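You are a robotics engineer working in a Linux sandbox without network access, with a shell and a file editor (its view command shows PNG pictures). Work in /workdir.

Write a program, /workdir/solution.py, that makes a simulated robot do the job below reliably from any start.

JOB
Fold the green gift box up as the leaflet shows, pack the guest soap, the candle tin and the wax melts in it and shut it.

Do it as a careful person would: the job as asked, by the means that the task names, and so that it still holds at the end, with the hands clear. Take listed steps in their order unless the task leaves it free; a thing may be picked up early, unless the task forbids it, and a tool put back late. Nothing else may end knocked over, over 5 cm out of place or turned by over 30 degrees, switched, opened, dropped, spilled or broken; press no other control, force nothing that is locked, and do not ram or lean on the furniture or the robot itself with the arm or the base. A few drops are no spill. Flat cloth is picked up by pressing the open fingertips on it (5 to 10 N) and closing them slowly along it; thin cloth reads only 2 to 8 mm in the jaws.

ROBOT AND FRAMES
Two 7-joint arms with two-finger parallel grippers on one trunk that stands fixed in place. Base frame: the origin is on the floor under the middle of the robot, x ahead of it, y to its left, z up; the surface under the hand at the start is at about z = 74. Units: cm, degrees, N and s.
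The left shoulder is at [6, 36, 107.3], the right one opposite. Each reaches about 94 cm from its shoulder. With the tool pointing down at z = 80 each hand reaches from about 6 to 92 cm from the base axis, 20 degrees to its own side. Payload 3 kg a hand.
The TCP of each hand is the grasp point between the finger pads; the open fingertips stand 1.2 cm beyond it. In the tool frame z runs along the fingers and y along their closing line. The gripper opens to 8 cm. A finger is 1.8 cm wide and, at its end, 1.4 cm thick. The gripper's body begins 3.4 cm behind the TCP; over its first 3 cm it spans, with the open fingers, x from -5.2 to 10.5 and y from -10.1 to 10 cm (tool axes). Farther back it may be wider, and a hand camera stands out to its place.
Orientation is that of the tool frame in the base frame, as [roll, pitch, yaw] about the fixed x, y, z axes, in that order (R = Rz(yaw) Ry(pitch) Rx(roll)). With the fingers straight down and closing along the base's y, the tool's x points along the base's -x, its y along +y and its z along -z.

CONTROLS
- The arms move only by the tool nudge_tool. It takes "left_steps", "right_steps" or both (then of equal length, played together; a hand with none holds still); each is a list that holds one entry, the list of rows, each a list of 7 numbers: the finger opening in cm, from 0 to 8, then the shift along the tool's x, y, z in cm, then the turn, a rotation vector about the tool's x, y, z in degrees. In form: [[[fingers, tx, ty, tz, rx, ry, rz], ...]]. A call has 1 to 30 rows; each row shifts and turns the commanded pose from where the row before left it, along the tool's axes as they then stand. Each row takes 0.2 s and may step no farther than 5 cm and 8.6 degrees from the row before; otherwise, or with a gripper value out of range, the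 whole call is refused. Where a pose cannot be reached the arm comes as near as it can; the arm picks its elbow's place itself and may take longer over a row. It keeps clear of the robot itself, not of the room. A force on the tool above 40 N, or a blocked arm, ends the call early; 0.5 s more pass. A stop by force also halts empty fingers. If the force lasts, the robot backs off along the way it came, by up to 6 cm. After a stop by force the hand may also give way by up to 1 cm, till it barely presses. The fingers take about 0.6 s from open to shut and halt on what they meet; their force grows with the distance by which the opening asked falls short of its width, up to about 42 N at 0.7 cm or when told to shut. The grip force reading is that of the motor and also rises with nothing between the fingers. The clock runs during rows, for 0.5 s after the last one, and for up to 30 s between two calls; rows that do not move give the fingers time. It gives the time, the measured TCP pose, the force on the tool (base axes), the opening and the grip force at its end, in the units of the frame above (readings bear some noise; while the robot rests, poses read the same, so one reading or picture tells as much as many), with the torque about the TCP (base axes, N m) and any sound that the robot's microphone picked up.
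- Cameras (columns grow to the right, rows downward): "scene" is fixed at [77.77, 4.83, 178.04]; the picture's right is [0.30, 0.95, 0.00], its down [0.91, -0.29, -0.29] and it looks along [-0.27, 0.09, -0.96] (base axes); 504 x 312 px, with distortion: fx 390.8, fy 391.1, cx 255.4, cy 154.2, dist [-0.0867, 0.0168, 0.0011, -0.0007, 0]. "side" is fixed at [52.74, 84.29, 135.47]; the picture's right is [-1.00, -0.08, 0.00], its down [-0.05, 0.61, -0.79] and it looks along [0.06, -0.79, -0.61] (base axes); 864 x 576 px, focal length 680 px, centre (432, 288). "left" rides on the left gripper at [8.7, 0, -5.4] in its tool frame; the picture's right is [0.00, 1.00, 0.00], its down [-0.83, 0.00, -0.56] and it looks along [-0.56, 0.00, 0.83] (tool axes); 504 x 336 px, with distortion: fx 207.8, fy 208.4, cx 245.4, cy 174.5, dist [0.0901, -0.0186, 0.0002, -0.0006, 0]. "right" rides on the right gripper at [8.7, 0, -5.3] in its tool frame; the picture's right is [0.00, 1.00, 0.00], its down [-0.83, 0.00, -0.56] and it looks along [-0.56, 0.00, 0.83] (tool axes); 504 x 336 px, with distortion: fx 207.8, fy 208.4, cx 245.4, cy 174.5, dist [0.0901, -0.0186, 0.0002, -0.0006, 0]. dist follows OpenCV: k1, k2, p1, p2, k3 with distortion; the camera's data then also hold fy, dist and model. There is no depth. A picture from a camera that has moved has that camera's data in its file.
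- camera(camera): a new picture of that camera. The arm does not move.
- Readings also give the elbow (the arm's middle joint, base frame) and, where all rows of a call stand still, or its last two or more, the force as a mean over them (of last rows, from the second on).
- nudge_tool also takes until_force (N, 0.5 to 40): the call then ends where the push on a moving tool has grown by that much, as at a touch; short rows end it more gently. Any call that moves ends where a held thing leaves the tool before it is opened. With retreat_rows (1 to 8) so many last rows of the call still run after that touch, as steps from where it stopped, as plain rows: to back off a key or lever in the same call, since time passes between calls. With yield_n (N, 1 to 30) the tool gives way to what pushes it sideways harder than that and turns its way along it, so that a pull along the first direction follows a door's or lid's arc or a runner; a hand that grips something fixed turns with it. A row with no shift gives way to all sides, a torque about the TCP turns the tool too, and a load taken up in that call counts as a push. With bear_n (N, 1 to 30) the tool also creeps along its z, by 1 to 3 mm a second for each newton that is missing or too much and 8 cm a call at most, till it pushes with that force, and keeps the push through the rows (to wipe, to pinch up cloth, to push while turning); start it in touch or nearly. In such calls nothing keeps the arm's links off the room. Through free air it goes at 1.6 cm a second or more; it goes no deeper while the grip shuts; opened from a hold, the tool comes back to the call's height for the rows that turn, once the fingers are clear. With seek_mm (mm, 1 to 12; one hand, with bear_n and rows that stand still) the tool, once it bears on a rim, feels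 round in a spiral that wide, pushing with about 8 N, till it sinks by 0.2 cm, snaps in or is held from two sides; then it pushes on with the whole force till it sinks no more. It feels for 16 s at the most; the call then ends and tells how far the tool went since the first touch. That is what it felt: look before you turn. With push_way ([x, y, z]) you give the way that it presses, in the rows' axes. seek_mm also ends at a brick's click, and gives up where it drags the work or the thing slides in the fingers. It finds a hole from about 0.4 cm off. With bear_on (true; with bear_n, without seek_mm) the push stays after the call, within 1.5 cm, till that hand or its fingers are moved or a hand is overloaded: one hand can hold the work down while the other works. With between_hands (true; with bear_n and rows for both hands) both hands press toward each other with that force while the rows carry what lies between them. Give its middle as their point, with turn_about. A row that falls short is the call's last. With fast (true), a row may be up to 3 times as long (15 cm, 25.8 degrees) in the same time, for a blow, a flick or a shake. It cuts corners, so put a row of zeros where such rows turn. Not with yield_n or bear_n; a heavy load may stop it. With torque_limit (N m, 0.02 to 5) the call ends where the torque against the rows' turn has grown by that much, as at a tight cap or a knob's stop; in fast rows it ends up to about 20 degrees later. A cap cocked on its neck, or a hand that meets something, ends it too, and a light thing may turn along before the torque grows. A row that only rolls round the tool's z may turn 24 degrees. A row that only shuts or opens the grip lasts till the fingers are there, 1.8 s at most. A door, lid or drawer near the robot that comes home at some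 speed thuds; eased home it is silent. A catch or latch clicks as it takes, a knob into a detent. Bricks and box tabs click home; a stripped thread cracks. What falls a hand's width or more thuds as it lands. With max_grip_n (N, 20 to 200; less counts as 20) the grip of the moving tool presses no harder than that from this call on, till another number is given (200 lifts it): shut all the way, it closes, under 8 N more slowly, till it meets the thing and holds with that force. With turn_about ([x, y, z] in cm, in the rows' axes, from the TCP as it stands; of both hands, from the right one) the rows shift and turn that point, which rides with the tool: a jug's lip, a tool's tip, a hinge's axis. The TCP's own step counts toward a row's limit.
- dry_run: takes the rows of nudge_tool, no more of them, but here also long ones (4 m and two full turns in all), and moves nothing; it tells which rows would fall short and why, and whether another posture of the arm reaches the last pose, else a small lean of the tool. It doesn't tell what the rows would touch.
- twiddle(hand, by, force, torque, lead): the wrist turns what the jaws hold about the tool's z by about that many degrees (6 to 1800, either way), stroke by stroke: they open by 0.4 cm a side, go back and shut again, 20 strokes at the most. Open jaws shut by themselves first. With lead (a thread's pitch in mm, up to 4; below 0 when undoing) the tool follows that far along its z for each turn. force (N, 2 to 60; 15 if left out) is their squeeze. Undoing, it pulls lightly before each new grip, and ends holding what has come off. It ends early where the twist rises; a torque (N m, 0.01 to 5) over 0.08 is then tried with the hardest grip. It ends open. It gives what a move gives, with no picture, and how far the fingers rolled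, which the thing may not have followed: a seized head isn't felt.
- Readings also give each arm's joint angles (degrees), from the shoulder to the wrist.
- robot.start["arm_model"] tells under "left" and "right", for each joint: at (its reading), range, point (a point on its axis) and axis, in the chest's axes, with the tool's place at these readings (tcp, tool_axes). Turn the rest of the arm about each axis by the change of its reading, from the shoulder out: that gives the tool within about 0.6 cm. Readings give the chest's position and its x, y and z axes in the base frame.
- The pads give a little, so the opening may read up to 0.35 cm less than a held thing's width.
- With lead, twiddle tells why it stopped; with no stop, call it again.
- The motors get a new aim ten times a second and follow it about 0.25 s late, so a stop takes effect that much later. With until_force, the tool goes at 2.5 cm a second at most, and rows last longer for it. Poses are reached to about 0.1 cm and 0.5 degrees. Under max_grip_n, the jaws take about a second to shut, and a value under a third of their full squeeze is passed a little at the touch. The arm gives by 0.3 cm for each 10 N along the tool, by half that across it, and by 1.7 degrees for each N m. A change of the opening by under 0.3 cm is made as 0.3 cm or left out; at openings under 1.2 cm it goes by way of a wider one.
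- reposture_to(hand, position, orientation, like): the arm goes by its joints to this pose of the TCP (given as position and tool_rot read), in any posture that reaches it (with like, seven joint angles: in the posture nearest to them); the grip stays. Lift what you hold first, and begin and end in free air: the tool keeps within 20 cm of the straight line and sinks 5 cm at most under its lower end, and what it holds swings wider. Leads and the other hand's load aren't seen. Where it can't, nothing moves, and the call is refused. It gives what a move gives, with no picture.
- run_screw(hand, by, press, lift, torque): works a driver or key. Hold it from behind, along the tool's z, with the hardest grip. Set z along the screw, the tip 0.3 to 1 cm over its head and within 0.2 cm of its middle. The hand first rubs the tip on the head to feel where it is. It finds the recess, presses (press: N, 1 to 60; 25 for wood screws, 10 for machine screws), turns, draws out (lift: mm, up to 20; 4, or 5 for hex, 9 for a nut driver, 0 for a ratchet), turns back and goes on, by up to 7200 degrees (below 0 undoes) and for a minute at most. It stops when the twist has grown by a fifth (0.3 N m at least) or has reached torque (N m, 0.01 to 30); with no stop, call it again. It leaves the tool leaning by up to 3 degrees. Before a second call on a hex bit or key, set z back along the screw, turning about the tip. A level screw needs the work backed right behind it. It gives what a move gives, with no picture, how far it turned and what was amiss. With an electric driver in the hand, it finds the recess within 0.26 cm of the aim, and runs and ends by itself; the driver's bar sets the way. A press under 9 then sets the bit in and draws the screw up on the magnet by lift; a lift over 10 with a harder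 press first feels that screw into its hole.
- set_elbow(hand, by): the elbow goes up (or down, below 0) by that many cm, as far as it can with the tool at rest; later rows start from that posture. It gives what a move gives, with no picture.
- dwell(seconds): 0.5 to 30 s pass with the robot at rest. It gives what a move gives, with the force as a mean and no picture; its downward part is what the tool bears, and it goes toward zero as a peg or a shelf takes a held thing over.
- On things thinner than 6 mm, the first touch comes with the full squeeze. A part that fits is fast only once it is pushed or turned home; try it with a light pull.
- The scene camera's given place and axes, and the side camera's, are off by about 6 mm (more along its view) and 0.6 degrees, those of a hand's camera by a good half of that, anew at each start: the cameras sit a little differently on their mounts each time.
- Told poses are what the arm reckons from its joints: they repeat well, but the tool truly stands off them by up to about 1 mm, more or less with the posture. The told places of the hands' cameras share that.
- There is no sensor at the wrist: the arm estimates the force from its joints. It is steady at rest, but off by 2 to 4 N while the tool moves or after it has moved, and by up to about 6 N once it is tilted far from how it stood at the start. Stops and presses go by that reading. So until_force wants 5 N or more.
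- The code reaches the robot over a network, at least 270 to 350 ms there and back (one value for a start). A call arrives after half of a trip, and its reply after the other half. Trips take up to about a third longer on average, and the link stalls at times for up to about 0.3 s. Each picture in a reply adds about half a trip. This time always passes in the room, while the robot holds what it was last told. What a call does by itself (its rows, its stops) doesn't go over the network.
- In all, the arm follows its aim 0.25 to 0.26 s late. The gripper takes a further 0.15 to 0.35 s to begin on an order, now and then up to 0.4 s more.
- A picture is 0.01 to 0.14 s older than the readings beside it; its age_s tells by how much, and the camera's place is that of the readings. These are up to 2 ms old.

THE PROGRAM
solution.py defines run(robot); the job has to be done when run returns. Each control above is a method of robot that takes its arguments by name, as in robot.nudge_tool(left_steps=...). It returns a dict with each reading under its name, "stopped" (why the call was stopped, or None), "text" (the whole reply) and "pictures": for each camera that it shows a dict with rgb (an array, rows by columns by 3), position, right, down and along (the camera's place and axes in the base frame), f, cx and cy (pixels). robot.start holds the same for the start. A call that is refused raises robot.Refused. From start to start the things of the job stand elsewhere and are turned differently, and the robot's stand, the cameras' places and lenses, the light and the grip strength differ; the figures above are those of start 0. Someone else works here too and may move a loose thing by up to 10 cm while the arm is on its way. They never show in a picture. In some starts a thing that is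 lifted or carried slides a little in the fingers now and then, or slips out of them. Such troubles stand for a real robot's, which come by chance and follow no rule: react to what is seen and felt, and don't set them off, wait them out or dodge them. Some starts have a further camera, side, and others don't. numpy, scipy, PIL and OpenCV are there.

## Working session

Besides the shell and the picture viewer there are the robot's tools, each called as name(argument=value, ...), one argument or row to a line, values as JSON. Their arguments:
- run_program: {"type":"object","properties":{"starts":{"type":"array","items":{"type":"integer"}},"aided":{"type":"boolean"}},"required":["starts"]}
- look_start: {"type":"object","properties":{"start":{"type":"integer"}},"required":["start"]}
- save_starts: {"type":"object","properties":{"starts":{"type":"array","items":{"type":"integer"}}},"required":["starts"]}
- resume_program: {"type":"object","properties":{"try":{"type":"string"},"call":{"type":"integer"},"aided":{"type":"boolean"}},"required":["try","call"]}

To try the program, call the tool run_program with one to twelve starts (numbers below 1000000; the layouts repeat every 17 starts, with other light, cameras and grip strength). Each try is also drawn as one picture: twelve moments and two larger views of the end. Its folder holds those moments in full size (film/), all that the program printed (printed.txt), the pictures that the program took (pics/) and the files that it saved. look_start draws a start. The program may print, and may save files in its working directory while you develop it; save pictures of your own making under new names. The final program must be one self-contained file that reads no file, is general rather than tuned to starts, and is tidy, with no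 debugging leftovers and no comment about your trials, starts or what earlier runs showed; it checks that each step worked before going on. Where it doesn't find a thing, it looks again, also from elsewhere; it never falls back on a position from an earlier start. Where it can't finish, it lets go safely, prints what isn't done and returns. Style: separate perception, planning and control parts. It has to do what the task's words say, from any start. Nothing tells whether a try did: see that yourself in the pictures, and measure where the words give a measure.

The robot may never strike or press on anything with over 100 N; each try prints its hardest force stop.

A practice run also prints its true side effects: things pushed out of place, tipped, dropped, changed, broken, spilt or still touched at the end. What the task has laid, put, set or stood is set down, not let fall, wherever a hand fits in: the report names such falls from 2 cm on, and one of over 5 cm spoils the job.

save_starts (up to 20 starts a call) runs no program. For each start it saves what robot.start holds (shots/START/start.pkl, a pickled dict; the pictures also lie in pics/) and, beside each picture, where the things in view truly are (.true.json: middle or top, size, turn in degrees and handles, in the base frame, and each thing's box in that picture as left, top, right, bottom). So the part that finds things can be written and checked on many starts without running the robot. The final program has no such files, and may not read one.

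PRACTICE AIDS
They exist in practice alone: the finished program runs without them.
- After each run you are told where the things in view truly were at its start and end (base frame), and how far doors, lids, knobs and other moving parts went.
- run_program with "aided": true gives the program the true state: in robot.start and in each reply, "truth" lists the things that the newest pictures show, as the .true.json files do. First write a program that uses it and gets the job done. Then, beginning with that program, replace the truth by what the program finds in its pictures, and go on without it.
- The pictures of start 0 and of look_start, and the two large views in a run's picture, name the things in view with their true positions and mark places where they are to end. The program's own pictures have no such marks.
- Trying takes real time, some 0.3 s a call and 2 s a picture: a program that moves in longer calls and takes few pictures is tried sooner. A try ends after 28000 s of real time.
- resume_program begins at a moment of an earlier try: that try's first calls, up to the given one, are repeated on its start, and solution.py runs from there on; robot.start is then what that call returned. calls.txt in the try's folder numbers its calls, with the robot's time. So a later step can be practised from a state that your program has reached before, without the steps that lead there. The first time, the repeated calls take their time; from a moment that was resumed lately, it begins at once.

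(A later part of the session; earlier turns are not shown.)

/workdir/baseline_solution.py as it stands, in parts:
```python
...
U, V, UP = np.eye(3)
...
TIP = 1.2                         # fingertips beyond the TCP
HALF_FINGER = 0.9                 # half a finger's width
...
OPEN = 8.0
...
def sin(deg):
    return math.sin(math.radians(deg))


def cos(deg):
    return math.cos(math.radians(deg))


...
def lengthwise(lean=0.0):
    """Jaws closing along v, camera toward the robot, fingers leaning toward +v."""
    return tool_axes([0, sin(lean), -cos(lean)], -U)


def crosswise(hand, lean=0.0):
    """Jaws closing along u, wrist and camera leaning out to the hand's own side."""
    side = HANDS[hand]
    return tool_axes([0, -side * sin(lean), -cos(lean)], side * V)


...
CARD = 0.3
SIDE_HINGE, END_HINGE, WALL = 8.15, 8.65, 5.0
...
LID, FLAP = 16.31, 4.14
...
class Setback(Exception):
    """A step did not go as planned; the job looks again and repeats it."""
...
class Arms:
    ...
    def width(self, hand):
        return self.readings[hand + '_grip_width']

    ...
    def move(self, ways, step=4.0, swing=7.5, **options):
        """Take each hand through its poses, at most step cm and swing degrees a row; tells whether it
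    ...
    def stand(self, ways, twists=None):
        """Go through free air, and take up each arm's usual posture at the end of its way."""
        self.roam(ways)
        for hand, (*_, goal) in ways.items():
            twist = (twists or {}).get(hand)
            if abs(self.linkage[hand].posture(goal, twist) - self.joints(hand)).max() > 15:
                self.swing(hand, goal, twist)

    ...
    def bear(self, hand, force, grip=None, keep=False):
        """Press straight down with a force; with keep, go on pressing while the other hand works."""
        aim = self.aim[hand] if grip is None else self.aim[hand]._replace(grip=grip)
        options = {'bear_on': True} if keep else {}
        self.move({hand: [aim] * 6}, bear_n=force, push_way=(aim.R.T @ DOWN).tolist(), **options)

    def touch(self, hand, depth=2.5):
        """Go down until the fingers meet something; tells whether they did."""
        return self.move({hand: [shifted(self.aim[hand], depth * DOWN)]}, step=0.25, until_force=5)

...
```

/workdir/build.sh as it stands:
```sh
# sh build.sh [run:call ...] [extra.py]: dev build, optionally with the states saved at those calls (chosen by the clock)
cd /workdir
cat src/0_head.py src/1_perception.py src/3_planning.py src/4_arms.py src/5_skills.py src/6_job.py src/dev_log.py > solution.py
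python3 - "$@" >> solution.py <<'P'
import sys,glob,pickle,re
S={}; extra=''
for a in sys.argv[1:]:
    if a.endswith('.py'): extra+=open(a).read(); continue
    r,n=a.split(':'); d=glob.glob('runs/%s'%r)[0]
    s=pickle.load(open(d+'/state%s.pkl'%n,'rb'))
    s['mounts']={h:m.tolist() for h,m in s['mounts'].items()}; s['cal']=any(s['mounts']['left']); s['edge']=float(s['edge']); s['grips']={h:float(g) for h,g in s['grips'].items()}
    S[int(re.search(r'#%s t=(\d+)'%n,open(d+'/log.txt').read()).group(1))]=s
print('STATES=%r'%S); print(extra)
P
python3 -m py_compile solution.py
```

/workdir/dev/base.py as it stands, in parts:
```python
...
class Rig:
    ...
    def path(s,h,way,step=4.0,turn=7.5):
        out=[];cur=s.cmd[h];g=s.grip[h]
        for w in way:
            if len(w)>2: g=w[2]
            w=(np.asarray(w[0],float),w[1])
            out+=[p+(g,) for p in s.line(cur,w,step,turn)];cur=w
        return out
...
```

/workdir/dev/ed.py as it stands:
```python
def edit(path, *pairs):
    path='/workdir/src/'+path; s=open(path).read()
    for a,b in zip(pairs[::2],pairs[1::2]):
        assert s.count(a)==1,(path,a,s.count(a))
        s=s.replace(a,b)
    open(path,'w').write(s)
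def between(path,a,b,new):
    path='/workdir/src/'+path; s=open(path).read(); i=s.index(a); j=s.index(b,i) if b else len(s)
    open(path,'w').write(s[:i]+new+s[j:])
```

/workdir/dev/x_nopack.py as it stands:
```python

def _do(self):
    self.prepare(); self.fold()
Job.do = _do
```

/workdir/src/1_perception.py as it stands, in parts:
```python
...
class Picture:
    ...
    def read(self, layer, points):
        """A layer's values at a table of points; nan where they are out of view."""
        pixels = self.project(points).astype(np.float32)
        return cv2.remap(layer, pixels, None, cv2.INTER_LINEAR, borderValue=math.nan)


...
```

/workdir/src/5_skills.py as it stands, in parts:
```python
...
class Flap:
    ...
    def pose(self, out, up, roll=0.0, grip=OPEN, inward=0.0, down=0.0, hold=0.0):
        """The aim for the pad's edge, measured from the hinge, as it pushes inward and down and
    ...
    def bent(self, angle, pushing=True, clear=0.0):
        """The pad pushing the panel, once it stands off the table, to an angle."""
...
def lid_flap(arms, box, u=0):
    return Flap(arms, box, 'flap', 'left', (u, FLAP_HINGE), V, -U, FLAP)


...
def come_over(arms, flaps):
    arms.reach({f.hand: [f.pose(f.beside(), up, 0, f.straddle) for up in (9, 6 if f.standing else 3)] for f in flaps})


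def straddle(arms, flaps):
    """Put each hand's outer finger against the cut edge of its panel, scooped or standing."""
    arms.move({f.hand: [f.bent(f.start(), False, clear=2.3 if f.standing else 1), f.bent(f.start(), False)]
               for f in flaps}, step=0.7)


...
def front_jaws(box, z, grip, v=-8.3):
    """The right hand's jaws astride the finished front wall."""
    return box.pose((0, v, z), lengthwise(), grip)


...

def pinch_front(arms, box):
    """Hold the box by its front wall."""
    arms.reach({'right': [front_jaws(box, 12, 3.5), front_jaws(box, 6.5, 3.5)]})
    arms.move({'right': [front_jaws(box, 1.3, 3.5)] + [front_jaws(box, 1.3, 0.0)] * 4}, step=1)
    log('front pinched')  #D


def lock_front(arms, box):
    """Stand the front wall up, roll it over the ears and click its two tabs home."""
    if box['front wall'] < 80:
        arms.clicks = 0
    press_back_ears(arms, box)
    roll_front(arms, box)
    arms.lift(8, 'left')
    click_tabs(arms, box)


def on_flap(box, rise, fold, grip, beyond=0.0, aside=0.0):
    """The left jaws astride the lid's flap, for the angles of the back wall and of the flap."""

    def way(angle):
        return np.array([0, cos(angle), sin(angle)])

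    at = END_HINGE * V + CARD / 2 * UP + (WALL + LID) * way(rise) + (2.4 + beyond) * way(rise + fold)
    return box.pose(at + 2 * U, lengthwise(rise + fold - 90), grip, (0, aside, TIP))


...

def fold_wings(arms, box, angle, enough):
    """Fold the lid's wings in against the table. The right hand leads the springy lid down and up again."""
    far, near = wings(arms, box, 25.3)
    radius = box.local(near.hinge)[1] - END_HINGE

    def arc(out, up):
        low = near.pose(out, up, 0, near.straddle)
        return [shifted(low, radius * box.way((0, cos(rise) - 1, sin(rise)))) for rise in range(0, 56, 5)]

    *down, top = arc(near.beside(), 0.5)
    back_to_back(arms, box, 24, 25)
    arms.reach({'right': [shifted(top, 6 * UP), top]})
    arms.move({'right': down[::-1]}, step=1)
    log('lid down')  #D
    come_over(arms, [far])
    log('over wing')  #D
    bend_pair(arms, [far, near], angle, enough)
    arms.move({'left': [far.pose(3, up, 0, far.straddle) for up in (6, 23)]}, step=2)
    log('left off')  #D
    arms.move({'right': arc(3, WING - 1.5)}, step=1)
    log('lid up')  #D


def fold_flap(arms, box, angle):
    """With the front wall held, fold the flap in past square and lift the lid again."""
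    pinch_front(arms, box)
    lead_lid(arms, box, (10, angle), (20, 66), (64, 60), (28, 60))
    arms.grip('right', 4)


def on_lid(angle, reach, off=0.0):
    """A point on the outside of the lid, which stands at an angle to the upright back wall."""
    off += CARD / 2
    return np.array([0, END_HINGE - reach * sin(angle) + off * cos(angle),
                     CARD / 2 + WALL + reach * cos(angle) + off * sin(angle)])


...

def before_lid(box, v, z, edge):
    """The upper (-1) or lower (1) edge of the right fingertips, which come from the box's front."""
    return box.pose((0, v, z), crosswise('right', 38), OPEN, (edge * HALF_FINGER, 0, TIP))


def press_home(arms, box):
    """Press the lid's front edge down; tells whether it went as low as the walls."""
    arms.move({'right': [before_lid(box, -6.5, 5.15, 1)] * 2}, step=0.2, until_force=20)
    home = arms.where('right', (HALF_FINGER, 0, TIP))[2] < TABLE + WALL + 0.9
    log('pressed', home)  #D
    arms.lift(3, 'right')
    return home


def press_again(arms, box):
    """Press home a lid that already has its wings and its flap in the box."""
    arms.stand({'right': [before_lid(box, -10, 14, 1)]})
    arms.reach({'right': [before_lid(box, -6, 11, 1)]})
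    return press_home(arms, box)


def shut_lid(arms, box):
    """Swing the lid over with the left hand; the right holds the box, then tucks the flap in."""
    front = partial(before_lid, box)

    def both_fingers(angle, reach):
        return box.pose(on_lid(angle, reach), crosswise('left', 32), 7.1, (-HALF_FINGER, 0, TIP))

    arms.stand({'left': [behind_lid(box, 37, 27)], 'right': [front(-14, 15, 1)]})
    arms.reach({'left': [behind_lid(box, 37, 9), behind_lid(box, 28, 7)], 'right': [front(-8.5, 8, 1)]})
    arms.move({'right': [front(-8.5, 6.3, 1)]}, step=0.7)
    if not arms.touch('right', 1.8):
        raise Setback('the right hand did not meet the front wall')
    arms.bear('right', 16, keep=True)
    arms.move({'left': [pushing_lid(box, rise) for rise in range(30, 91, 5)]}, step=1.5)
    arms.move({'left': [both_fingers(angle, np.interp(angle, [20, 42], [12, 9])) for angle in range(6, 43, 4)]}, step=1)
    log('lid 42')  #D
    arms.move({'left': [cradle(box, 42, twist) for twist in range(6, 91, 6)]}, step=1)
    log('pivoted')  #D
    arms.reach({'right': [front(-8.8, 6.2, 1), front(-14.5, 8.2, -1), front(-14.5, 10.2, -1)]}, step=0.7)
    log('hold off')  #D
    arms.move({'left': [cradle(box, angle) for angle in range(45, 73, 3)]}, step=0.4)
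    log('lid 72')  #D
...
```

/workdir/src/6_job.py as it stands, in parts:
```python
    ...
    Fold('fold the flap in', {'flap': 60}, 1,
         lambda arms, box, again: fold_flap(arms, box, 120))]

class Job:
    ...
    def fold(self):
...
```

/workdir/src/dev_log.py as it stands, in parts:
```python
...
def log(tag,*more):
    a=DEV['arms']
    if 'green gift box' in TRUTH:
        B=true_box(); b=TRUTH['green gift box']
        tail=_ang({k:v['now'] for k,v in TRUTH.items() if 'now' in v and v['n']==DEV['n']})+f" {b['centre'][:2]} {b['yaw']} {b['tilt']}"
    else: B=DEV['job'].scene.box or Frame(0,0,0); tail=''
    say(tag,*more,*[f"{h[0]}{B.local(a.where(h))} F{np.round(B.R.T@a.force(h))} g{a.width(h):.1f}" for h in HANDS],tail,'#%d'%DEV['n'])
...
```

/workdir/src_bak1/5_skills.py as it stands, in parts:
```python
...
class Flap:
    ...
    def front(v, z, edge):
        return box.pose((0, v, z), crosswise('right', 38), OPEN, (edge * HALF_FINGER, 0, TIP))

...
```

```bash
cd /workdir && cat > al.sh <<'E'
# sh al.sh run [from-regex] [width]: the whole log, compact
d=$(ls -d /workdir/runs/$1*|head -1); sed -n "/${2:-.}/,\$p" $d/log.txt | sed -E 's/\. /,/g; s/  +/ /g; s/\[ /[/g; s/\.\]/]/g; s/ \]/]/g; s/ ([FN](BE|FE))=(8[4-9]|9[0-3])//g; s/ ([FN]S|FW|IW|WT)=(8[89]|9[01])//g; s/-0,/0,/g; s/([0-9]\.[0-9])[0-9]/\1/g' | cut -c1-${3:-200}
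E
sh al.sh 107
```

```text
== raise the back wall 0 #0 t=455
front pinched l[5.2 21.3 22.1] F[-1, 0, 0] g8.0 r[0.2 -8.3 1.2] F[0,3,2] g0.9 Fw=17 [58.0, 6.3] 0.0 0 #2
flap tipped l[2.0 28.8 3.0] F[1,5,2] g5.3 r[0.2 -8.3 1.2] F[1,-2, 1] g0.9 Fw=17 F=69 Nw=18 [58.0, 6.1] 0.0 0 #5
flap pinched l[2.0 29.9 2.2] F[0,-6, 0] g0.3 r[0.1 -8.4 1.3] F[1, 8,-0] g0.9 Fw=17 F=60 L=3 Nw=18 [58.0, 6.7] 0.0 1 #6
led (66, 45) 0.2 l[2.1 16.1 21.9] F[0, 0,-3] g0.3 r[0.2 -8.5 1.3] F[0,2,3] g1.0 Fw=17 F=39 L=11 Nw=18 [58.0, 6.5] 0.0 6 #7
led (26, 38) 0.2 l[2.2 27.8 11.6] F[0,-6,-3] g0.3 r[0.2 -8.4 1.4] F[1,10, 5] g1.0 Fw=17 F=37 Nw=18 [57.9, 6.8] 0.0 6 #8
lid let go l[2.2 31.7 17.9] F[-1, 2,-1] g5.0 r[0.1 -8.3 1.2] F[1,1,0] g0.9 F=34 L=-1 [58.0, 6.3] 0.0 0 #9
behind l[0.1 29.0 2.8] F[0, 2, 0] g8.0 r[0.1 -8.3 1.2] F[0,3,0] g0.9 Fw=17 F=34 Nw=18 [58.0, 6.3] 0.0 0 #11
back up l[0.1 7.9 17.1] F[0,4,2] g8.0 r[0.1 -8.3 1.2] F[2,-1,-1] g0.9 Fw=17 F=-49 L=7 Nw=18 [58.0, 6.2] 0.0 0 #13
back let go l[0.1 26.5 9.6] F[1, 0,-0] g8.0 r[0.1 -8.4 1.2] F[1,2,1] g0.9 Fw=17 F=-9 L=1 Nw=18 [58.0, 6.3] 0.0 0 #14
SEEN 0.8 [58.1 6.2] -0.3 LOCKED BW=31 Fw=18 F=35 Nw=18 err [0.1 -0.0] -0.3 F=44 #21
ITEMS w*[64.0 -21.5] -2 e0.3/-1 c*[53.4 -34.0] 0 e0.3/0 g*[48.4 -24.0] 124 e0.1/0 #21
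== fold the wings in 0 #21 t=517
MOVED green gift box [0, 0.8 3.6] #27
lid down l[8.2 30.1 24.9] F[0, 1,-0] g8.0 r[-9.8 22.8 0.9] F[2,2,1] g5.4 BW=26 Fw=17 F=-5 L=-1 Nw=18 [58.0, 7.1] 0.0 24 #27
over wing l[10.5 25.8 3.3] F[1, 1,-0] g5.4 r[-9.9 22.9 0.8] F[0, 3,-0] g5.4 BW=26 Fw=17 F=-3 L=-1 Nw=18 [58.0, 7.2] 0.0 25 #29
bent l[2.0 25.8 1.5] F[3,1,5] g5.4 r[-8.9 22.9 0.8] F[-2, 2, 2] g5.5 BW=26 Fw=163 Nw=20 [58.0, 7.2] 0.0 26 #32
short 0.0 l[2.0 25.8 1.5] F[3,1,5] g5.4 r[-8.9 22.9 0.8] F[-2, 2, 2] g5.5 BW=26 Fw=163 Nw=20 [58.0, 7.2] 0.0 26 #33
bent l[4.8 25.8 1,] F[2, 2,-1] g5.4 r[-2.2 22.8 1.4] F[0,2,6] g5.4 BW=26 Fw=96 Nw=163 [59.1, 7.1] 1.0 26 #37
short 0.0 l[4.8 25.8 1,] F[2,2,0] g5.4 r[-2.2 22.8 1.4] F[0,3,5] g5.4 BW=26 Fw=96 Nw=163 [59.1, 7.1] 1.0 26 #38
released l[8.0 26.0 3.0] F[0,1,1] g5.4 r[-8.1 23.8 3,] F[0, 3, 1] g5.4 BW=26 Fw=90 F=-4 L=-1 Nw=90 [59.2, 6.6] 2.0 18 #40
left off l[7.9 26.2 23.4] F[0, 2, 0] g5.4 r[-8.1 23.9 3,] F[0, 3, 1] g5.4 BW=26 Fw=90 F=-4 L=-1 Nw=90 [59.2, 6.5] 2.0 16 #41
MOVED green gift box [0, -0.4 -2.5] #42
lid up l[7.9 26.6 23.3] F[0, 2,-0] g5.4 r[-8.3 18.1 14.7] F[1, 2,-0] g5.4 BW=26 Fw=90 F=-4 L=-1 Nw=90 [59.2, 6.1] 2.0 0 #42
SEEN 0.6 [59.3 6.9] 1.3 LOCKED BW=28 Fw=94 F=35 Nw=91 err [0.1 0.8] -0.7 Fw=4 F=39 #47
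ITEMS w*[64.0 -21.5] -2 e0.3/-1 c*[53.4 -34.0] 0 e0.3/0 g*[48.4 -24.0] 124 e0.1/0 #47
== fold the flap in 0 #47 t=584
== bring the blank within reach 0 #47 t=584
front pinched l[4.7 36.0 27.0] F[1,0,-1] g8.0 r[0.2 -8.3 1.2] F[-1, 3, 1] g0.9 BW=26 F=-4 IW=92 [59.2, 7.1] 1.0 0 #49
shifted l[4.3 38.3 27.0] F[1,0,-1] g8.0 r[0.1 -8.3 1.2] F[1, 1,-0] g4.0 BW=26 F=-4 [56.3, 5.3] -4.0 0 #51
SEEN 0.8 [56.3 5.3] -4.2 LOCKED BW=25 Fw=91 F=35 Nw=91 err [0.0 0.0] -0.2 F=39 #56
ITEMS w*[64.1 -21.5] -2 e0.3/-1 c*[53.4 -34.0] 0 e0.3/0 g*[48.4 -24.1] 124 e0.2/0 #56
front pinched l[5.0 37.0 27.0] F[1, 0,-0] g8.0 r[0.0 -8.3 1.3] F[-1, 2, 1] g0.9 BW=26 F=-4 IW=92 [56.3, 5.2] -4.0 0 #58
at flap l[2.1 29.0 11.4] F[0,2,0] g8.0 r[0.0 -8.4 1.3] F[-1, 2, 2] g0.9 Fw=90 F=-4 IW=92 L=-2 Nw=90 [56.3, 5.5] -4.0 0 #60
flap pinched l[2.1 28.9 11.4] F[0,-1, 0] g0.3 r[0.0 -8.3 1.3] F[1,4,1] g0.9 Fw=90 F=34 IW=92 L=-1 Nw=90 [56.3, 5.5] -4.0 0 #61
led (10, 120) 0.2 l[2.1 28.2 5.7] F[1,1,2] g0.3 r[0.0 -8.3 1.3] F[2,0,1] g0.9 Fw=90 F=119 IW=92 L=-1 Nw=90 [56.3, 5.4] -4.0 0 #62
led (20, 66) 0.2 l[2.1 28.7 9.8] F[0,-2,-1] g0.3 r[0.0 -8.3 1.3] F[0, 3,-1] g0.9 Fw=90 F=65 IW=92 L=-1 Nw=90 [56.3, 5.5] -4.0 0 #63
led (64, 60) 0.2 l[2.1 16.6 21.3] F[1,2,0] g0.3 r[0.0 -8.4 1.3] F[-2, 2, 3] g0.9 Fw=90 F=59 IW=92 L=4 Nw=90 [56.3, 5.5] -4.0 0 #64
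led (28, 60) 0.2 l[2.2 27.5 12.6] F[1,-1, 0] g0.3 r[0.0 -8.3 1.3] F[-1, 3, 2] g0.9 Fw=90 F=60 IW=92 Nw=90 [56.3, 5.5] -4.0 1 #65
lid let go l[2.1 27.8 19.6] F[0, 0,-0] g5.0 r[0.0 -8.3 1.3] F[0,1,2] g0.9 Fw=90 F=60 IW=92 L=-1 [56.3, 5.4] -4.0 0 #66
SEEN 0.9 [56.4 5.5] -4.2 LOCKED BW=24 Fw=90 F=60 Nw=91 err [0.1 0.1] -0.2 #72
ITEMS w*[64.1 -21.5] 0 e0.3/1 c*[53.4 -34.1] 0 e0.4/0 g*[48.4 -24.1] 124 e0.2/0 #72
END t=647 real=279 l[5.1 37.0 27.1] F[1, 0,-0] g8.0 r[5.0 -12.1 22.9] F[-1, 2, 1] g8.0 Fw=90 F=60 IW=92 L=-1 [56.3, 5.4] -4.0 0 #72
```

```bash
cd /workdir && python3 - <<'E'
import sys; sys.path.insert(0,'dev')
from ed import *
between('5_skills.py','def pinch_front(','def lock_front(','')
between('5_skills.py','def on_flap(','def fold_wings(','''def before_lid(box, v, z, edge):
    """The upper (-1) or lower (1) edge of the right fingertips, which come from the box's front."""
    return box.pose((0, v, z), crosswise('right', 38), OPEN, (edge * HALF_FINGER, 0, TIP))


def hold_front(arms, box):
    """Pin the box by the top of its front wall, with the right hand leaning out of the lid's way."""
    arms.stand({'right': [before_lid(box, -14, 15, 1)]})
    arms.reach({'right': [before_lid(box, -8.5, 8, 1)]})
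    arms.move({'right': [before_lid(box, -8.5, 6.3, 1)]}, step=0.7)
    if not arms.touch('right', 1.8):
        raise Setback('the right hand did not meet the front wall')
    arms.bear('right', 16, keep=True)
    log('front held')  #D


def on_flap(box, reach, rise, fold, grip, aside=0.0):
    """The left fingertips astride the lid's flap and some way from its hinge, given the lid's rise and the flap's fold."""

    def way(angle):
        return np.array([0, cos(angle), sin(angle)])

    at = END_HINGE * V + CARD / 2 * UP + (WALL + LID) * way(rise) + reach * way(rise + fold)
    return box.pose(at + 2 * U, lengthwise(rise + fold - 90), grip, (0, aside, TIP))


def pinch_flap(arms, box, reach):
    """Take the flap in the left jaws, first tipping it up between them if the lid lies on the table;
    returns the lid's rise and the flap's fold."""
    angles = (box['back wall'], box['flap']) if box['back wall'] > 6 else (0, 66)
    if angles[0]:
        arms.reach({'left': [on_flap(box, out, *angles, OPEN) for out in (9, reach)]}, step=1)
        log('at flap')  #D
        shutting = [on_flap(box, reach, *angles, grip) for grip in (5, 2)]
    else:
        flap = lid_flap(arms, box, 2)
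        come_over(arms, [flap])
        straddle(arms, [flap])
        arms.move({'left': [flap.bent(angle) for angle in np.linspace(flap.start(), 68, 11)]}, step=1)
        log('flap tipped')  #D
        shutting = [on_flap(box, reach, *angles, grip, (grip - CARD) / 2) for grip in (5.3, 4.3, 3.3, 2.3, 1.3)]
    arms.move({'left': [pose for pose in shutting for _ in range(2)]}, step=1)
    log('flap between')  #D
    arms.move({'left': [on_flap(box, reach, *angles, 0.0)] * 4})
    log('flap pinched')  #D
    return angles


def lead_lid(arms, box, reach, *stages):
    """With the box pinned, lead the lid by its flap through stages of rise and fold; then let go."""
    hold_front(arms, box)
    for start, end in zip((pinch_flap(arms, box, reach), *stages), stages):
        arms.move({'left': [on_flap(box, reach, *angles, 0.0) for angles in np.linspace(start, end, 15)]}, step=1.5)
        log('led %s %.2f' % (end, arms.width('left')))  #D
        if arms.width('left') < CARD / 2:
            raise Setback('the flap is not in the jaws')
    arms.move({'left': [on_flap(box, out, *stages[-1], 5.0) for out in (reach, reach, reach, 9)]})
    log('lid let go')  #D


def raise_back(arms, box):
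    """Stand the back wall up by the lid. It springs back part of the way."""
    lead_lid(arms, box, 1.3, (50, 40), (98, 14), (30, 35))


''')
between('5_skills.py','def fold_flap(','def on_lid(','''def fold_flap(arms, box):
    """Fold the flap in past square."""
    lead_lid(arms, box, 2.4, (22, 120), (28, 60))


def behind_lid(box, v, z):
    return box.pose((0, v, z), crosswise('left', 32), OPEN, (-HALF_FINGER, 0, TIP))


def pushing_lid(box, rise):
    """The left fingertips behind the lid while it rises with the back wall."""
    reach = np.interp(rise, [30, 90], [20, 17.5])
    return behind_lid(box, END_HINGE + reach * cos(rise), CARD / 2 + reach * sin(rise))


''')
s=open('src/5_skills.py').read()
i=s.rindex('def before_lid('); j=s.index('def press_home(')
s=s[:i]+s[j:]
open('src/5_skills.py','w').write(s)
between('5_skills.py',"    arms.stand({'left': [behind_lid(box, 37, 27)], 'right'","    arms.move({'left': [pushing_lid(box, rise) for rise in range(30, 91, 5)]}","""    arms.stand({'left': [behind_lid(box, 37, 27)]})
    arms.reach({'left': [behind_lid(box, 37, 9), behind_lid(box, 28, 7)]})
    hold_front(arms, box)
""")
edit('5_skills.py',"""    pinch_front(arms, box)
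    arms.reach({'right': [front_jaws(goal""","""    arms.reach({'right': [front_jaws(box, 12, 3.5), front_jaws(box, 6.5, 3.5)]})
    arms.move({'right': [front_jaws(box, 1.3, 3.5)] + [front_jaws(box, 1.3, 0.0)] * 4}, step=1)
    arms.reach({'right': [front_jaws(goal""")
edit('6_job.py',"fold_flap(arms, box, 120)","fold_flap(arms, box)")
E
sh build.sh 104_start3:223 104_start13:238 dev/x_nopack.py
```

```text
(no output)
```

resume_program(
  try="104_start3",
  call=223,
  aided=true,
)

```text
start 3: the program ran to its end; ended at 592 s after 64 calls; force stops 0; side effects: none; picture: runs/108_start3/film.png
truly, at the start (base frame, cm): green gift box middle [65.1, 7.7, 74.1], turned -12.0 degrees; guest soap middle [53.3, -17.6, 75.1], turned -57.0 degrees; green gift box inside top [65.1, 7.8, 74.3], turned -12.0 degrees; candle tin middle [53.4, -33.8, 75.1], turned 172.0 degrees; wax melts middle [63.9, -21.4, 75.0], turned -1.0 degrees; green gift box left back ear middle [57.1, 20.8, 74.1], turned to 0.0 degrees (shut 90.0, open 0.0); green gift box left side middle [54.7, 9.9, 74.1], turned to -0.0 degrees (shut 90.0, open 0.0); green gift box back wall middle [67.5, 18.6, 74.1], turned to -0.0 degrees (shut 90.0, open 0.0); green gift box left lid wing middle [60.4, 31.4, 74.1], turned to 0.0 degrees (shut 90.0, open 0.0); green gift box lid middle [69.8, 29.0, 74.1], turned to 0.0 degrees (shut 90.0, open 0.0); green gift box left front ear middle [52.3, -1.1, 74.1], turned to -0.0 degrees (shut 90.0, open 0.0); green gift box right back ear middle [77.9, 16.3, 74.1], turned to 0.0 degrees (shut 90.0, open 0.0); green gift box front wall middle [62.7, -3.3, 74.1], turned to -0.0 degrees (shut 90.0, open 0.0); green gift box right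 side middle [75.5, 5.4, 74.1], turned to -0.0 degrees (shut 90.0, open 0.0); green gift box inner wall middle [61.5, -8.8, 74.1], turned to 0.0 degrees (shut 90.0, open 0.0); green gift box wall top middle [62.1, -6.0, 74.1], turned to -0.0 degrees (shut 90.0, open 0.0)
truly, at the end (base frame, cm): green gift box middle [55.9, 3.2, 74.2], turned -4.0 degrees; guest soap middle [48.4, -24.0, 75.1], turned -56.0 degrees; green gift box inside top [55.9, 3.3, 74.3], turned -4.0 degrees; candle tin middle [53.4, -33.8, 75.1], turned 172.0 degrees; wax melts middle [63.9, -21.4, 75.0], turned -1.0 degrees; green gift box wall top middle [55.4, -5.2, 79.1], turned to 92.8 degrees (shut 90.0, open 0.0); green gift box front wall middle [55.4, -5.5, 76.7], turned to 89.4 degrees (shut 90.0, open 0.0); green gift box inner wall middle [55.4, -4.8, 76.7], turned to 86.4 degrees (shut 90.0, open 0.0); green gift box right side middle [64.0, 2.7, 76.7], turned to 89.6 degrees (shut 90.0, open 0.0); green gift box left side middle [47.7, 3.7, 76.7], turned to 89.6 degrees (shut 90.0, open 0.0); green gift box right back ear middle [61.8, 11.4, 76.7], turned to 84.3 degrees (shut 90.0, open 0.0); green gift box lid flap middle [57.8, 35.1, 74.6], turned to 11.8 degrees (shut 90.0, open 0.0); green gift box left back ear middle [51.0, 12.0, 76.7], turned to 84.8 degrees (shut 90.0, open 0.0); green gift box right lid wing middle [66.8, 24.7, 74.7], turned to 16.6 degrees (shut 90.0, open 0.0); green gift box back wall middle [56.6, 14.3, 74.2], turned to -0.1 degrees (shut 90.0, open 0.0); green gift box lid middle [57.2, 24.9, 74.1], turned to 0.1 degrees (shut 90.0, open 0.0)
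truly, parts that move: green gift box left back ear turns from 90 (shut) to 0 (open) degrees: 0 at the start, 0 to 84.9 on the way, 84.8 at the end; green gift box left side turns from 90 (shut) to 0 (open) degrees: -0 at the start, -0 to 89.6 on the way, 89.6 at the end; green gift box back wall turns from 90 (shut) to 0 (open) degrees: -0 at the start, -1.9 to -0 on the way, -0.1 at the end; green gift box left lid wing turns from 90 (shut) to 0 (open) degrees: 0 at the start, 0 to 17.6 on the way, 17.6 at the end; green gift box lid turns from 90 (shut) to 0 (open) degrees: 0 at the start, -2.4 to 0.1 on the way, 0.1 at the end; green gift box left front ear turns from 90 (shut) to 0 (open) degrees: -0 at the start, -0 to 90.1 on the way, 89.6 at the end; green gift box right back ear turns from 90 (shut) to 0 (open) degrees: 0 at the start, 0 to 84.3 on the way, 84.3 at the end; green gift box front wall turns from 90 (shut) to 0 (open) degrees: -0 at the start, -0 to 90.5 on the way, 89.4 at the end
Setback: the flap is not in the jaws
Setback: the flap is not in the jaws
Setback: the flap is not in the jaws
Stopped: could not raise the back wall. Not done: fold the box, pack the guest soap, pack the candle tin, pack the wax melts, shut the box.
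```

```bash
cd /workdir && sh al.sh 108 | grep -v ^ITEMS
```

```text
== raise the back wall 0 #0 t=455
front held l[5.2 21.4 22.1] F[0, 0,-1] g8.0 r[0.1 -7.8 5.8] F[-2, 1,16] g8.0 Fw=17 [58.0, 6.2] 0.0 0 #6
flap tipped l[2.2 30.1 2.9] F[0, 1,-0] g5.3 r[0.3 -6.1 3.9] F[2,4,8] g8.0 Fw=17 F=15 L=-1 Nw=18 [57.9, 4.6] 0.0 4 #9
flap between l[2.3 31.7 1.5] F[-1,0, 1] g1.3 r[0.2 -5.9 3.8] F[0, 4, 6] g8.0 Fw=17 F=8 L=-2 Nw=18 [57.9, 4.4] 0.0 3 #10
flap pinched l[2.3 32.2 1.3] F[-1, 2, 0] g0.0 r[0.2 -5.9 3.8] F[0, 4, 6] g8.0 Fw=17 F=10 L=-2 Nw=18 [57.9, 4.4] 0.0 3 #11
led (50, 40) 0.0 l[2.3 24.1 17.8] F[0, 1,-0] g0.0 r[0.2 -5.8 3.7] F[0,3,4] g8.0 BW=-2 L=-1 [57.9, 4.3] 0.0 2 #12
SETBACK the flap is not in the jaws l[2.3 24.1 17.8] F[0, 1,-0] g0.0 r[0.2 -5.8 3.7] F[0,3,4] g8.0 BW=-2 L=-1 [57.9, 4.3] 0.0 2 #12
OFF right [-0.0 -0.0 -2.1] [38, 31, -14, 118, 78, 41,-129] #13
OFF right [-0.1 0.0 -2.1] [40, 14, -17, 122, 62, 44,-112] #14
SEEN 0.9 [57.9 3.8] -0.4 LOCKED Fw=18 F=19 Nw=18 err [0.1 -0.0] -0.4 F=7 #18
== raise the back wall 1 #18 t=493
front held l[5.4 39.2 27,] F[0,0,-2] g8.0 r[0.1 -7.7 5.8] F[-2, 2,16] g8.0 Fw=17 F=12 [57.8, 3.9] 0.0 0 #24
flap tipped l[2.4 30, 2.9] F[0,1,1] g5.4 r[0.1 -6.3 4.4] F[-1, 4,15] g8.0 Fw=17 F=13 IW=87 Nw=18 WT=92 [57.8, 2.5] 0.0 0 #27
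flap between l[2.4 31.3 1.5] F[1,0, 0] g1.3 r[0.1 -6.3 4.4] F[-1, 4,15] g8.0 Fw=17 F=6 IW=87 Nw=18 WT=92 [57.8, 2.5] 0.0 0 #28
flap pinched l[2.5 31.8 1.3] F[-1, 0, 2] g0.0 r[0.1 -6.3 4.4] F[0, 4,15] g8.0 Fw=17 F=9 IW=87 Nw=18 WT=92 [57.8, 2.5] 0.0 0 #29
led (50, 40) 0.0 l[2.3 23.7 17.8] F[0, 1,-0] g0.0 r[0.1 -6.3 4.4] F[-2, 3,18] g8.0 Fw=17 F=12 IW=87 WT=92 [57.8, 2.5] 0.0 0 #30
SETBACK the flap is not in the jaws l[2.3 23.7 17.8] F[0, 1,-0] g0.0 r[0.1 -6.3 4.4] F[-2, 3,18] g8.0 Fw=17 F=12 IW=87 WT=92 [57.8, 2.5] 0.0 0 #30
OFF right [-0.0 -0.0 -1.9] [37, 29, -14, 120, 78, 42,-130] #31
OFF right [-0.0 -0.0 -1.9] [39, 12, -18, 124, 60, 46,-112] #32
SEEN 0.9 [57.9 1.7] -0.4 LOCKED Fw=18 F=19 Nw=18 err [0.1 -0.1] -0.4 F=7 #36
== raise the back wall 2 #36 t=532
== bring the blank within reach 0 #36 t=532
shifted l[4.6 36.0 26.9] F[0, 0,-0] g8.0 r[0.2 -8.3 1.2] F[1,1,1] g4.0 Fw=17 F=12 WT=92 [56.1, 5.2] -4.0 0 #40
SEEN 0.9 [56.2 5.2] -3.8 LOCKED Fw=18 F=19 Nw=18 err [0.1 0.0] 0.2 F=7 #46
front held l[5.1 21.9 23.0] F[0, 1,-3] g8.0 r[0.2 -7.6 5.8] F[-4, 2,18] g8.0 Fw=17 WT=92 [56.1, 5.2] -4.0 0 #52
flap tipped l[1.9 30.0 2.9] F[1,1,1] g5.4 r[0.2 -6.3 4.4] F[-2, 4,16] g8.0 Fw=17 F=13 IW=86 Nw=18 WT=93 [56.0, 3.9] -4.0 0 #55
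flap between l[1.9 31.3 1.6] F[0,-1, 2] g1.3 r[0.3 -6.3 4.4] F[-2, 4,16] g8.0 Fw=17 F=7 IW=86 Nw=18 WT=93 [56.0, 3.9] -4.0 0 #56
flap pinched l[1.9 31.8 1.4] F[0,0,1] g0.0 r[0.3 -6.3 4.4] F[-2, 4,16] g8.0 Fw=17 F=10 IW=86 Nw=18 WT=93 [56.0, 3.9] -4.0 0 #57
led (50, 40) 0.0 l[2, 23.7 17.7] F[0, 2,-2] g0.0 r[0.3 -6.3 4.4] F[-2, 4,15] g8.0 IW=86 WT=93 [56.0, 3.9] -4.0 0 #58
SETBACK the flap is not in the jaws l[2, 23.7 17.7] F[0, 2,-2] g0.0 r[0.3 -6.3 4.4] F[-2, 4,15] g8.0 IW=86 WT=93 [56.0, 3.9] -4.0 0 #58
OFF right [-0.0 -0.0 -1.9] [39, 27, -13, 124, 83, 37,-130] #59
OFF right [-0.1 -0.0 -1.8] [41, 9, -16, 129, 63, 40,-110] #60
SEEN 0.9 [56.0 3.0] -3.4 LOCKED Fw=18 F=19 Nw=18 err [0.1 -0.1] 0.6 F=7 #64
STOPPED could not raise the back wall l[5.0 39.0 27,] F[1, 1,-0] g8.0 r[5.3 -9.9 23.0] F[0,2,0] g8.0 Fw=17 F=12 IW=86 WT=93 [55.9, 3.2] -4.0 0 #64
END t=591 real=144 l[5.0 39.0 27,] F[1, 1,-0] g8.0 r[5.3 -9.9 23.0] F[0,2,0] g8.0 Fw=17 F=12 IW=86 WT=93 [55.9, 3.2] -4.0 0 #64
```

```bash
cd /workdir && python3 - <<'E'
import sys; sys.path.insert(0,'dev')
from ed import *
edit('5_skills.py',"""    arms.stand({'right': [before_lid(box, -14, 15, 1)]})
    arms.reach({'right': [before_lid(box, -8.5, 8, 1)]})
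    arms.move({'right': [before_lid(box, -8.5, 6.3, 1)]}, step=0.7)
""","""    arms.stand({'right': [before_lid(box, -14, 15, 1)]})
    arms.reach({'right': [before_lid(box, -8.7, 8, 0)]})
    arms.move({'right': [before_lid(box, -8.7, 6.3, 0)]}, step=0.7)
""","arms.bear('right', 16, keep=True)","arms.bear('right', 20, keep=True)")
E
sh build.sh 104_start3:223 104_start13:238 dev/x_nopack.py
```

```text
(no output)
```

resume_program(
  try="104_start3",
  call=223,
  aided=true,
)

```text
start 3: the program ran to its end; ended at 631 s after 72 calls; force stops 0; side effects: none; picture: runs/109_start3/film.png
truly, at the start (base frame, cm): green gift box middle [65.1, 7.7, 74.1], turned -12.0 degrees; guest soap middle [53.3, -17.6, 75.1], turned -57.0 degrees; green gift box inside top [65.1, 7.8, 74.3], turned -12.0 degrees; candle tin middle [53.4, -33.8, 75.1], turned 172.0 degrees; wax melts middle [63.9, -21.4, 75.0], turned -1.0 degrees; green gift box left back ear middle [57.1, 20.8, 74.1], turned to 0.0 degrees (shut 90.0, open 0.0); green gift box left side middle [54.7, 9.9, 74.1], turned to -0.0 degrees (shut 90.0, open 0.0); green gift box back wall middle [67.5, 18.6, 74.1], turned to -0.0 degrees (shut 90.0, open 0.0); green gift box left lid wing middle [60.4, 31.4, 74.1], turned to 0.0 degrees (shut 90.0, open 0.0); green gift box lid middle [69.8, 29.0, 74.1], turned to 0.0 degrees (shut 90.0, open 0.0); green gift box left front ear middle [52.3, -1.1, 74.1], turned to -0.0 degrees (shut 90.0, open 0.0); green gift box right back ear middle [77.9, 16.3, 74.1], turned to 0.0 degrees (shut 90.0, open 0.0); green gift box front wall middle [62.7, -3.3, 74.1], turned to -0.0 degrees (shut 90.0, open 0.0); green gift box right side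 middle [75.5, 5.4, 74.1], turned to -0.0 degrees (shut 90.0, open 0.0); green gift box inner wall middle [61.5, -8.8, 74.1], turned to 0.0 degrees (shut 90.0, open 0.0); green gift box wall top middle [62.1, -6.0, 74.1], turned to -0.0 degrees (shut 90.0, open 0.0)
truly, at the end (base frame, cm): green gift box middle [56.3, 5.3, 74.1], turned -4.0 degrees; guest soap middle [48.4, -24.0, 75.1], turned -56.0 degrees; green gift box inside top [56.3, 5.5, 74.3], turned -4.0 degrees; candle tin middle [53.4, -33.8, 75.1], turned 172.0 degrees; wax melts middle [63.9, -21.4, 75.0], turned -1.0 degrees; green gift box lid flap middle [58.2, 32.9, 86.1], turned to 59.9 degrees (shut 90.0, open 0.0); green gift box wall top middle [55.7, -3.0, 79.2], turned to 89.0 degrees (shut 90.0, open 0.0); green gift box front wall middle [55.7, -3.3, 76.7], turned to 89.4 degrees (shut 90.0, open 0.0); green gift box inner wall middle [55.7, -2.6, 76.7], turned to 90.2 degrees (shut 90.0, open 0.0); green gift box right side middle [64.5, 4.8, 76.7], turned to 89.2 degrees (shut 90.0, open 0.0); green gift box right lid wing middle [65.3, 24.4, 82.2], turned to 90.1 degrees (shut 90.0, open 0.0); green gift box lid middle [57.7, 25.6, 80.3], turned to -0.3 degrees (shut 90.0, open 0.0); green gift box left side middle [48.1, 5.9, 76.7], turned to 89.2 degrees (shut 90.0, open 0.0); green gift box left lid wing middle [50.0, 25.5, 82.2], turned to 89.7 degrees (shut 90.0, open 0.0); green gift box right back ear middle [62.2, 13.3, 76.7], turned to 88.2 degrees (shut 90.0, open 0.0); green gift box left back ear middle [51.5, 14.1, 76.7], turned to 87.1 degrees (shut 90.0, open 0.0)
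truly, parts that move: green gift box left back ear turns from 90 (shut) to 0 (open) degrees: 0 at the start, 0 to 87.9 on the way, 87.1 at the end; green gift box left side turns from 90 (shut) to 0 (open) degrees: -0 at the start, -0 to 89.2 on the way, 89.2 at the end; green gift box back wall turns from 90 (shut) to 0 (open) degrees: -0 at the start, -0 to 29.2 on the way, 21.9 at the end; green gift box left lid wing turns from 90 (shut) to 0 (open) degrees: 0 at the start, 0 to 162.8 on the way, 89.7 at the end; green gift box lid turns from 90 (shut) to 0 (open) degrees: 0 at the start, -1.7 to 14.5 on the way, -0.3 at the end; green gift box left front ear turns from 90 (shut) to 0 (open) degrees: -0 at the start, -0 to 90.4 on the way, 89.6 at the end; green gift box right back ear turns from 90 (shut) to 0 (open) degrees: 0 at the start, 0 to 89 on the way, 88.2 at the end; green gift box front wall turns from 90 (shut) to 0 (open) degrees: -0 at the start, -0 to 90.5 on the way, 89.4 at the end
The box is folded, packed and shut.
```

```bash
cd /workdir && sh al.sh 109 | grep -v ^ITEMS | head -40
```

```text
== raise the back wall 0 #0 t=455
front held l[5.1 21.4 22.2] F[0, 0,-1] g8.0 r[0.1 -8.7 5.2] F[-5, 1,19] g8.0 Fw=17 [58.0, 6.2] 0.0 0 #6
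flap tipped l[2.0 29.3 3.1] F[0, 5, 1] g5.3 r[0.2 -8.6 5.2] F[-2,-5,20] g8.0 Fw=17 F=62 Nw=18 [58.1, 5.7] 0.0 0 #9
flap between l[2.1 30.3 1.5] F[1,0,0] g1.4 r[0.2 -8.6 5.2] F[-2,-3,20] g8.0 Fw=17 F=32 L=3 Nw=18 [58.1, 5.8] 0.0 0 #10
flap pinched l[2.1 30.1 1.3] F[-1,-1, 1] g0.3 r[0.1 -9.0 4.9] F[-1, 0,20] g8.0 Fw=17 F=62 L=2 Nw=18 [58.1, 6.4] 0.0 0 #11
led (50, 40) 0.2 l[2.0 22.0 17.8] F[1,2,0] g0.3 r[0.2 -9.2 4.9] F[0,-2,20] g8.0 Fw=17 F=36 L=14 Nw=18 [58.1, 6.5] 0.0 3 #12
led (98, 14) 0.2 l[2.1 4.7 22.4] F[0,2,0] g0.3 r[0.1 -9.3 4.9] F[1, 0,20] g8.0 Fw=17 F=10 L=9 Nw=18 [58.0, 6.6] 1.0 3 #13
led (30, 35) 0.2 l[2.1 27.1 12.0] F[2,-1,-2] g0.3 r[0.2 -9.3 4.8] F[-1,0,21] g8.0 Fw=17 F=34 Nw=18 [58.1, 6.7] 0.0 2 #14
lid let go l[2.0 30.4 18.9] F[1, 1,-1] g5.0 r[0.2 -9.3 4.8] F[1, 0,19] g8.0 Fw=17 F=31 L=-1 [58.1, 6.7] 0.0 0 #15
OFF right [-0.0 0.0 -1.1] [40, 13, -17, 122, 60, 45,-110] #16
SEEN 0.9 [58.2 6.6] 0.1 LOCKED BW=28 Fw=18 F=35 Nw=18 err [0.1 -0.0] 0.1 F=4 #20
== fold the wings in 0 #20 t=504
MOVED green gift box [0, 0.9 3.7] #25
lid down l[8.0 30.1 24.9] F[-1, 2,-0] g8.0 r[-10.1 22.7 0.8] F[1,2,1] g5.4 BW=26 Fw=17 F=31 L=-1 Nw=18 [58.1, 7.6] 0.0 25 #25
over wing l[10.3 25.9 3.4] F[0,2,2] g5.4 r[-10.1 22.8 0.9] F[0,1,1] g5.4 BW=26 Fw=17 F=31 L=-1 Nw=18 [58.1, 7.5] 0.0 24 #26
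bent l[2.1 25.8 1.5] F[2,1,4] g5.4 r[-8.8 22.7 0.9] F[-3, 1,-0] g5.5 BW=26 Fw=164 F=31 Nw=22 [57.8, 7.7] 0.0 26 #29
short 0.0 l[2.1 25.8 1.5] F[2,2,4] g5.4 r[-8.8 22.7 0.9] F[-2, 1,-0] g5.5 BW=26 Fw=164 F=31 Nw=22 [57.8, 7.7] 0.0 26 #30
bent l[5.2 25.8 0.9] F[2, 2,-1] g5.4 r[-1.9 22.8 1.4] F[0,2,6] g5.4 BW=25 Fw=95 F=30 Nw=163 [59.0, 7.5] 2.0 25 #34
short 0.0 l[5.2 25.8 0.9] F[1, 2,-0] g5.4 r[-1.9 22.8 1.4] F[1,2,6] g5.4 BW=25 Fw=95 F=30 Nw=163 [59.0, 7.5] 2.0 25 #35
released l[7.9 26.3 3.0] F[0, 1,-1] g5.4 r[-8.0 23.8 3.0] F[1,3,1] g5.4 BW=25 Fw=90 F=30 L=-1 Nw=90 [59.1, 6.9] 2.0 16 #37
left off l[7.8 26.5 23.3] F[0, 2,-0] g5.4 r[-8.1 23.9 3.0] F[2,3,1] g5.4 BW=24 Fw=90 F=30 L=-1 Nw=90 [59.2, 6.8] 2.0 14 #38
MOVED green gift box [-0.1 -0.2 -2.1] #39
lid up l[7.9 26.6 23.4] F[0,2,0] g5.4 r[-8.3 18.0 14.7] F[1,3,1] g5.4 BW=24 Fw=90 F=30 L=-2 Nw=90 [59.1, 6.6] 2.0 0 #39
SEEN 0.8 [59.2 7.1] 1.8 LOCKED BW=24 Fw=90 F=35 Nw=89 err [0.1 0.5] -0.2 F=4 #44
== fold the flap in 0 #44 t=569
== bring the blank within reach 0 #44 t=569
shifted l[4.3 38.9 26.9] F[1, 1,-1] g8.0 r[0.1 -8.4 1.2] F[0, 2,-0] g4.0 BW=25 Fw=90 F=30 L=-2 [56.2, 5.2] -4.0 0 #49
SEEN 0.9 [56.3 5.3] -4.1 LOCKED BW=24 Fw=90 F=35 Nw=90 err [0.1 0.1] -0.1 FBE=5 F=4 NBE=4 #54
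front held l[5.1 37.0 27.0] F[0, 1,-1] g8.0 r[0.1 -8.4 5.4] F[-4,-1,20] g8.0 BW=25 Fw=90 F=30 L=-2 [56.2, 5.2] -4.0 0 #60
at flap l[2.1 29.4 10.9] F[1,1,1] g8.0 r[0.1 -8.4 5.4] F[-4,-1,19] g8.0 Fw=90 F=30 L=-2 Nw=90 [56.2, 5.2] -4.0 0 #62
flap between l[2.1 29.4 10.9] F[1,2,0] g2.0 r[0.1 -8.4 5.4] F[-4,-1,20] g8.0 Fw=90 F=30 L=-2 Nw=90 [56.2, 5.2] -4.0 0 #63
flap pinched l[2.0 29.3 10.8] F[1,-1, 0] g0.3 r[0.1 -8.4 5.4] F[-2, 1,18] g8.0 Fw=90 F=35 L=-2 Nw=90 [56.3, 5.2] -4.0 0 #64
led (22, 120) 0.2 l[2.0 26.5 9.6] F[1,1,0] g0.3 r[0.1 -8.6 5.3] F[-2, 0,20] g8.0 BW=22 Fw=90 F=119 Nw=90 [56.3, 5.3] -4.0 0 #65
led (28, 60) 0.2 l[2.1 27.6 12.5] F[1, 0,-0] g0.3 r[0.1 -8.6 5.2] F[-2,0,19] g8.0 Fw=90 F=60 Nw=90 [56.3, 5.3] -4.0 0 #66
lid let go l[2.0 27.8 19.1] F[2,0,0] g5.0 r[0.1 -8.6 5.2] F[1, 2,18] g8.0 Fw=90 F=60 Nw=90 [56.3, 5.3] -4.0 0 #67
OFF right [-0.0 -0.0 -0.9] [42, 8, -17, 129, 62, 40,-108] #68
SEEN 0.6 [56.3 4.4] -3.2 LOCKED BW=24 FBE=77 Fw=83 F=60 NBE=74 Nw=91 err [0.0 -0.9] 0.8 FBE=-11 Fw=-7 NBE=-13 #72
END t=630 real=216 l[5.1 37.0 27.0] F[1, 1,-1] g8.0 r[5.0 -11.9 23.0] F[0,2,1] g8.0 Fw=90 F=60 Nw=90 [56.3, 5.3] -4.0 0 #72
```

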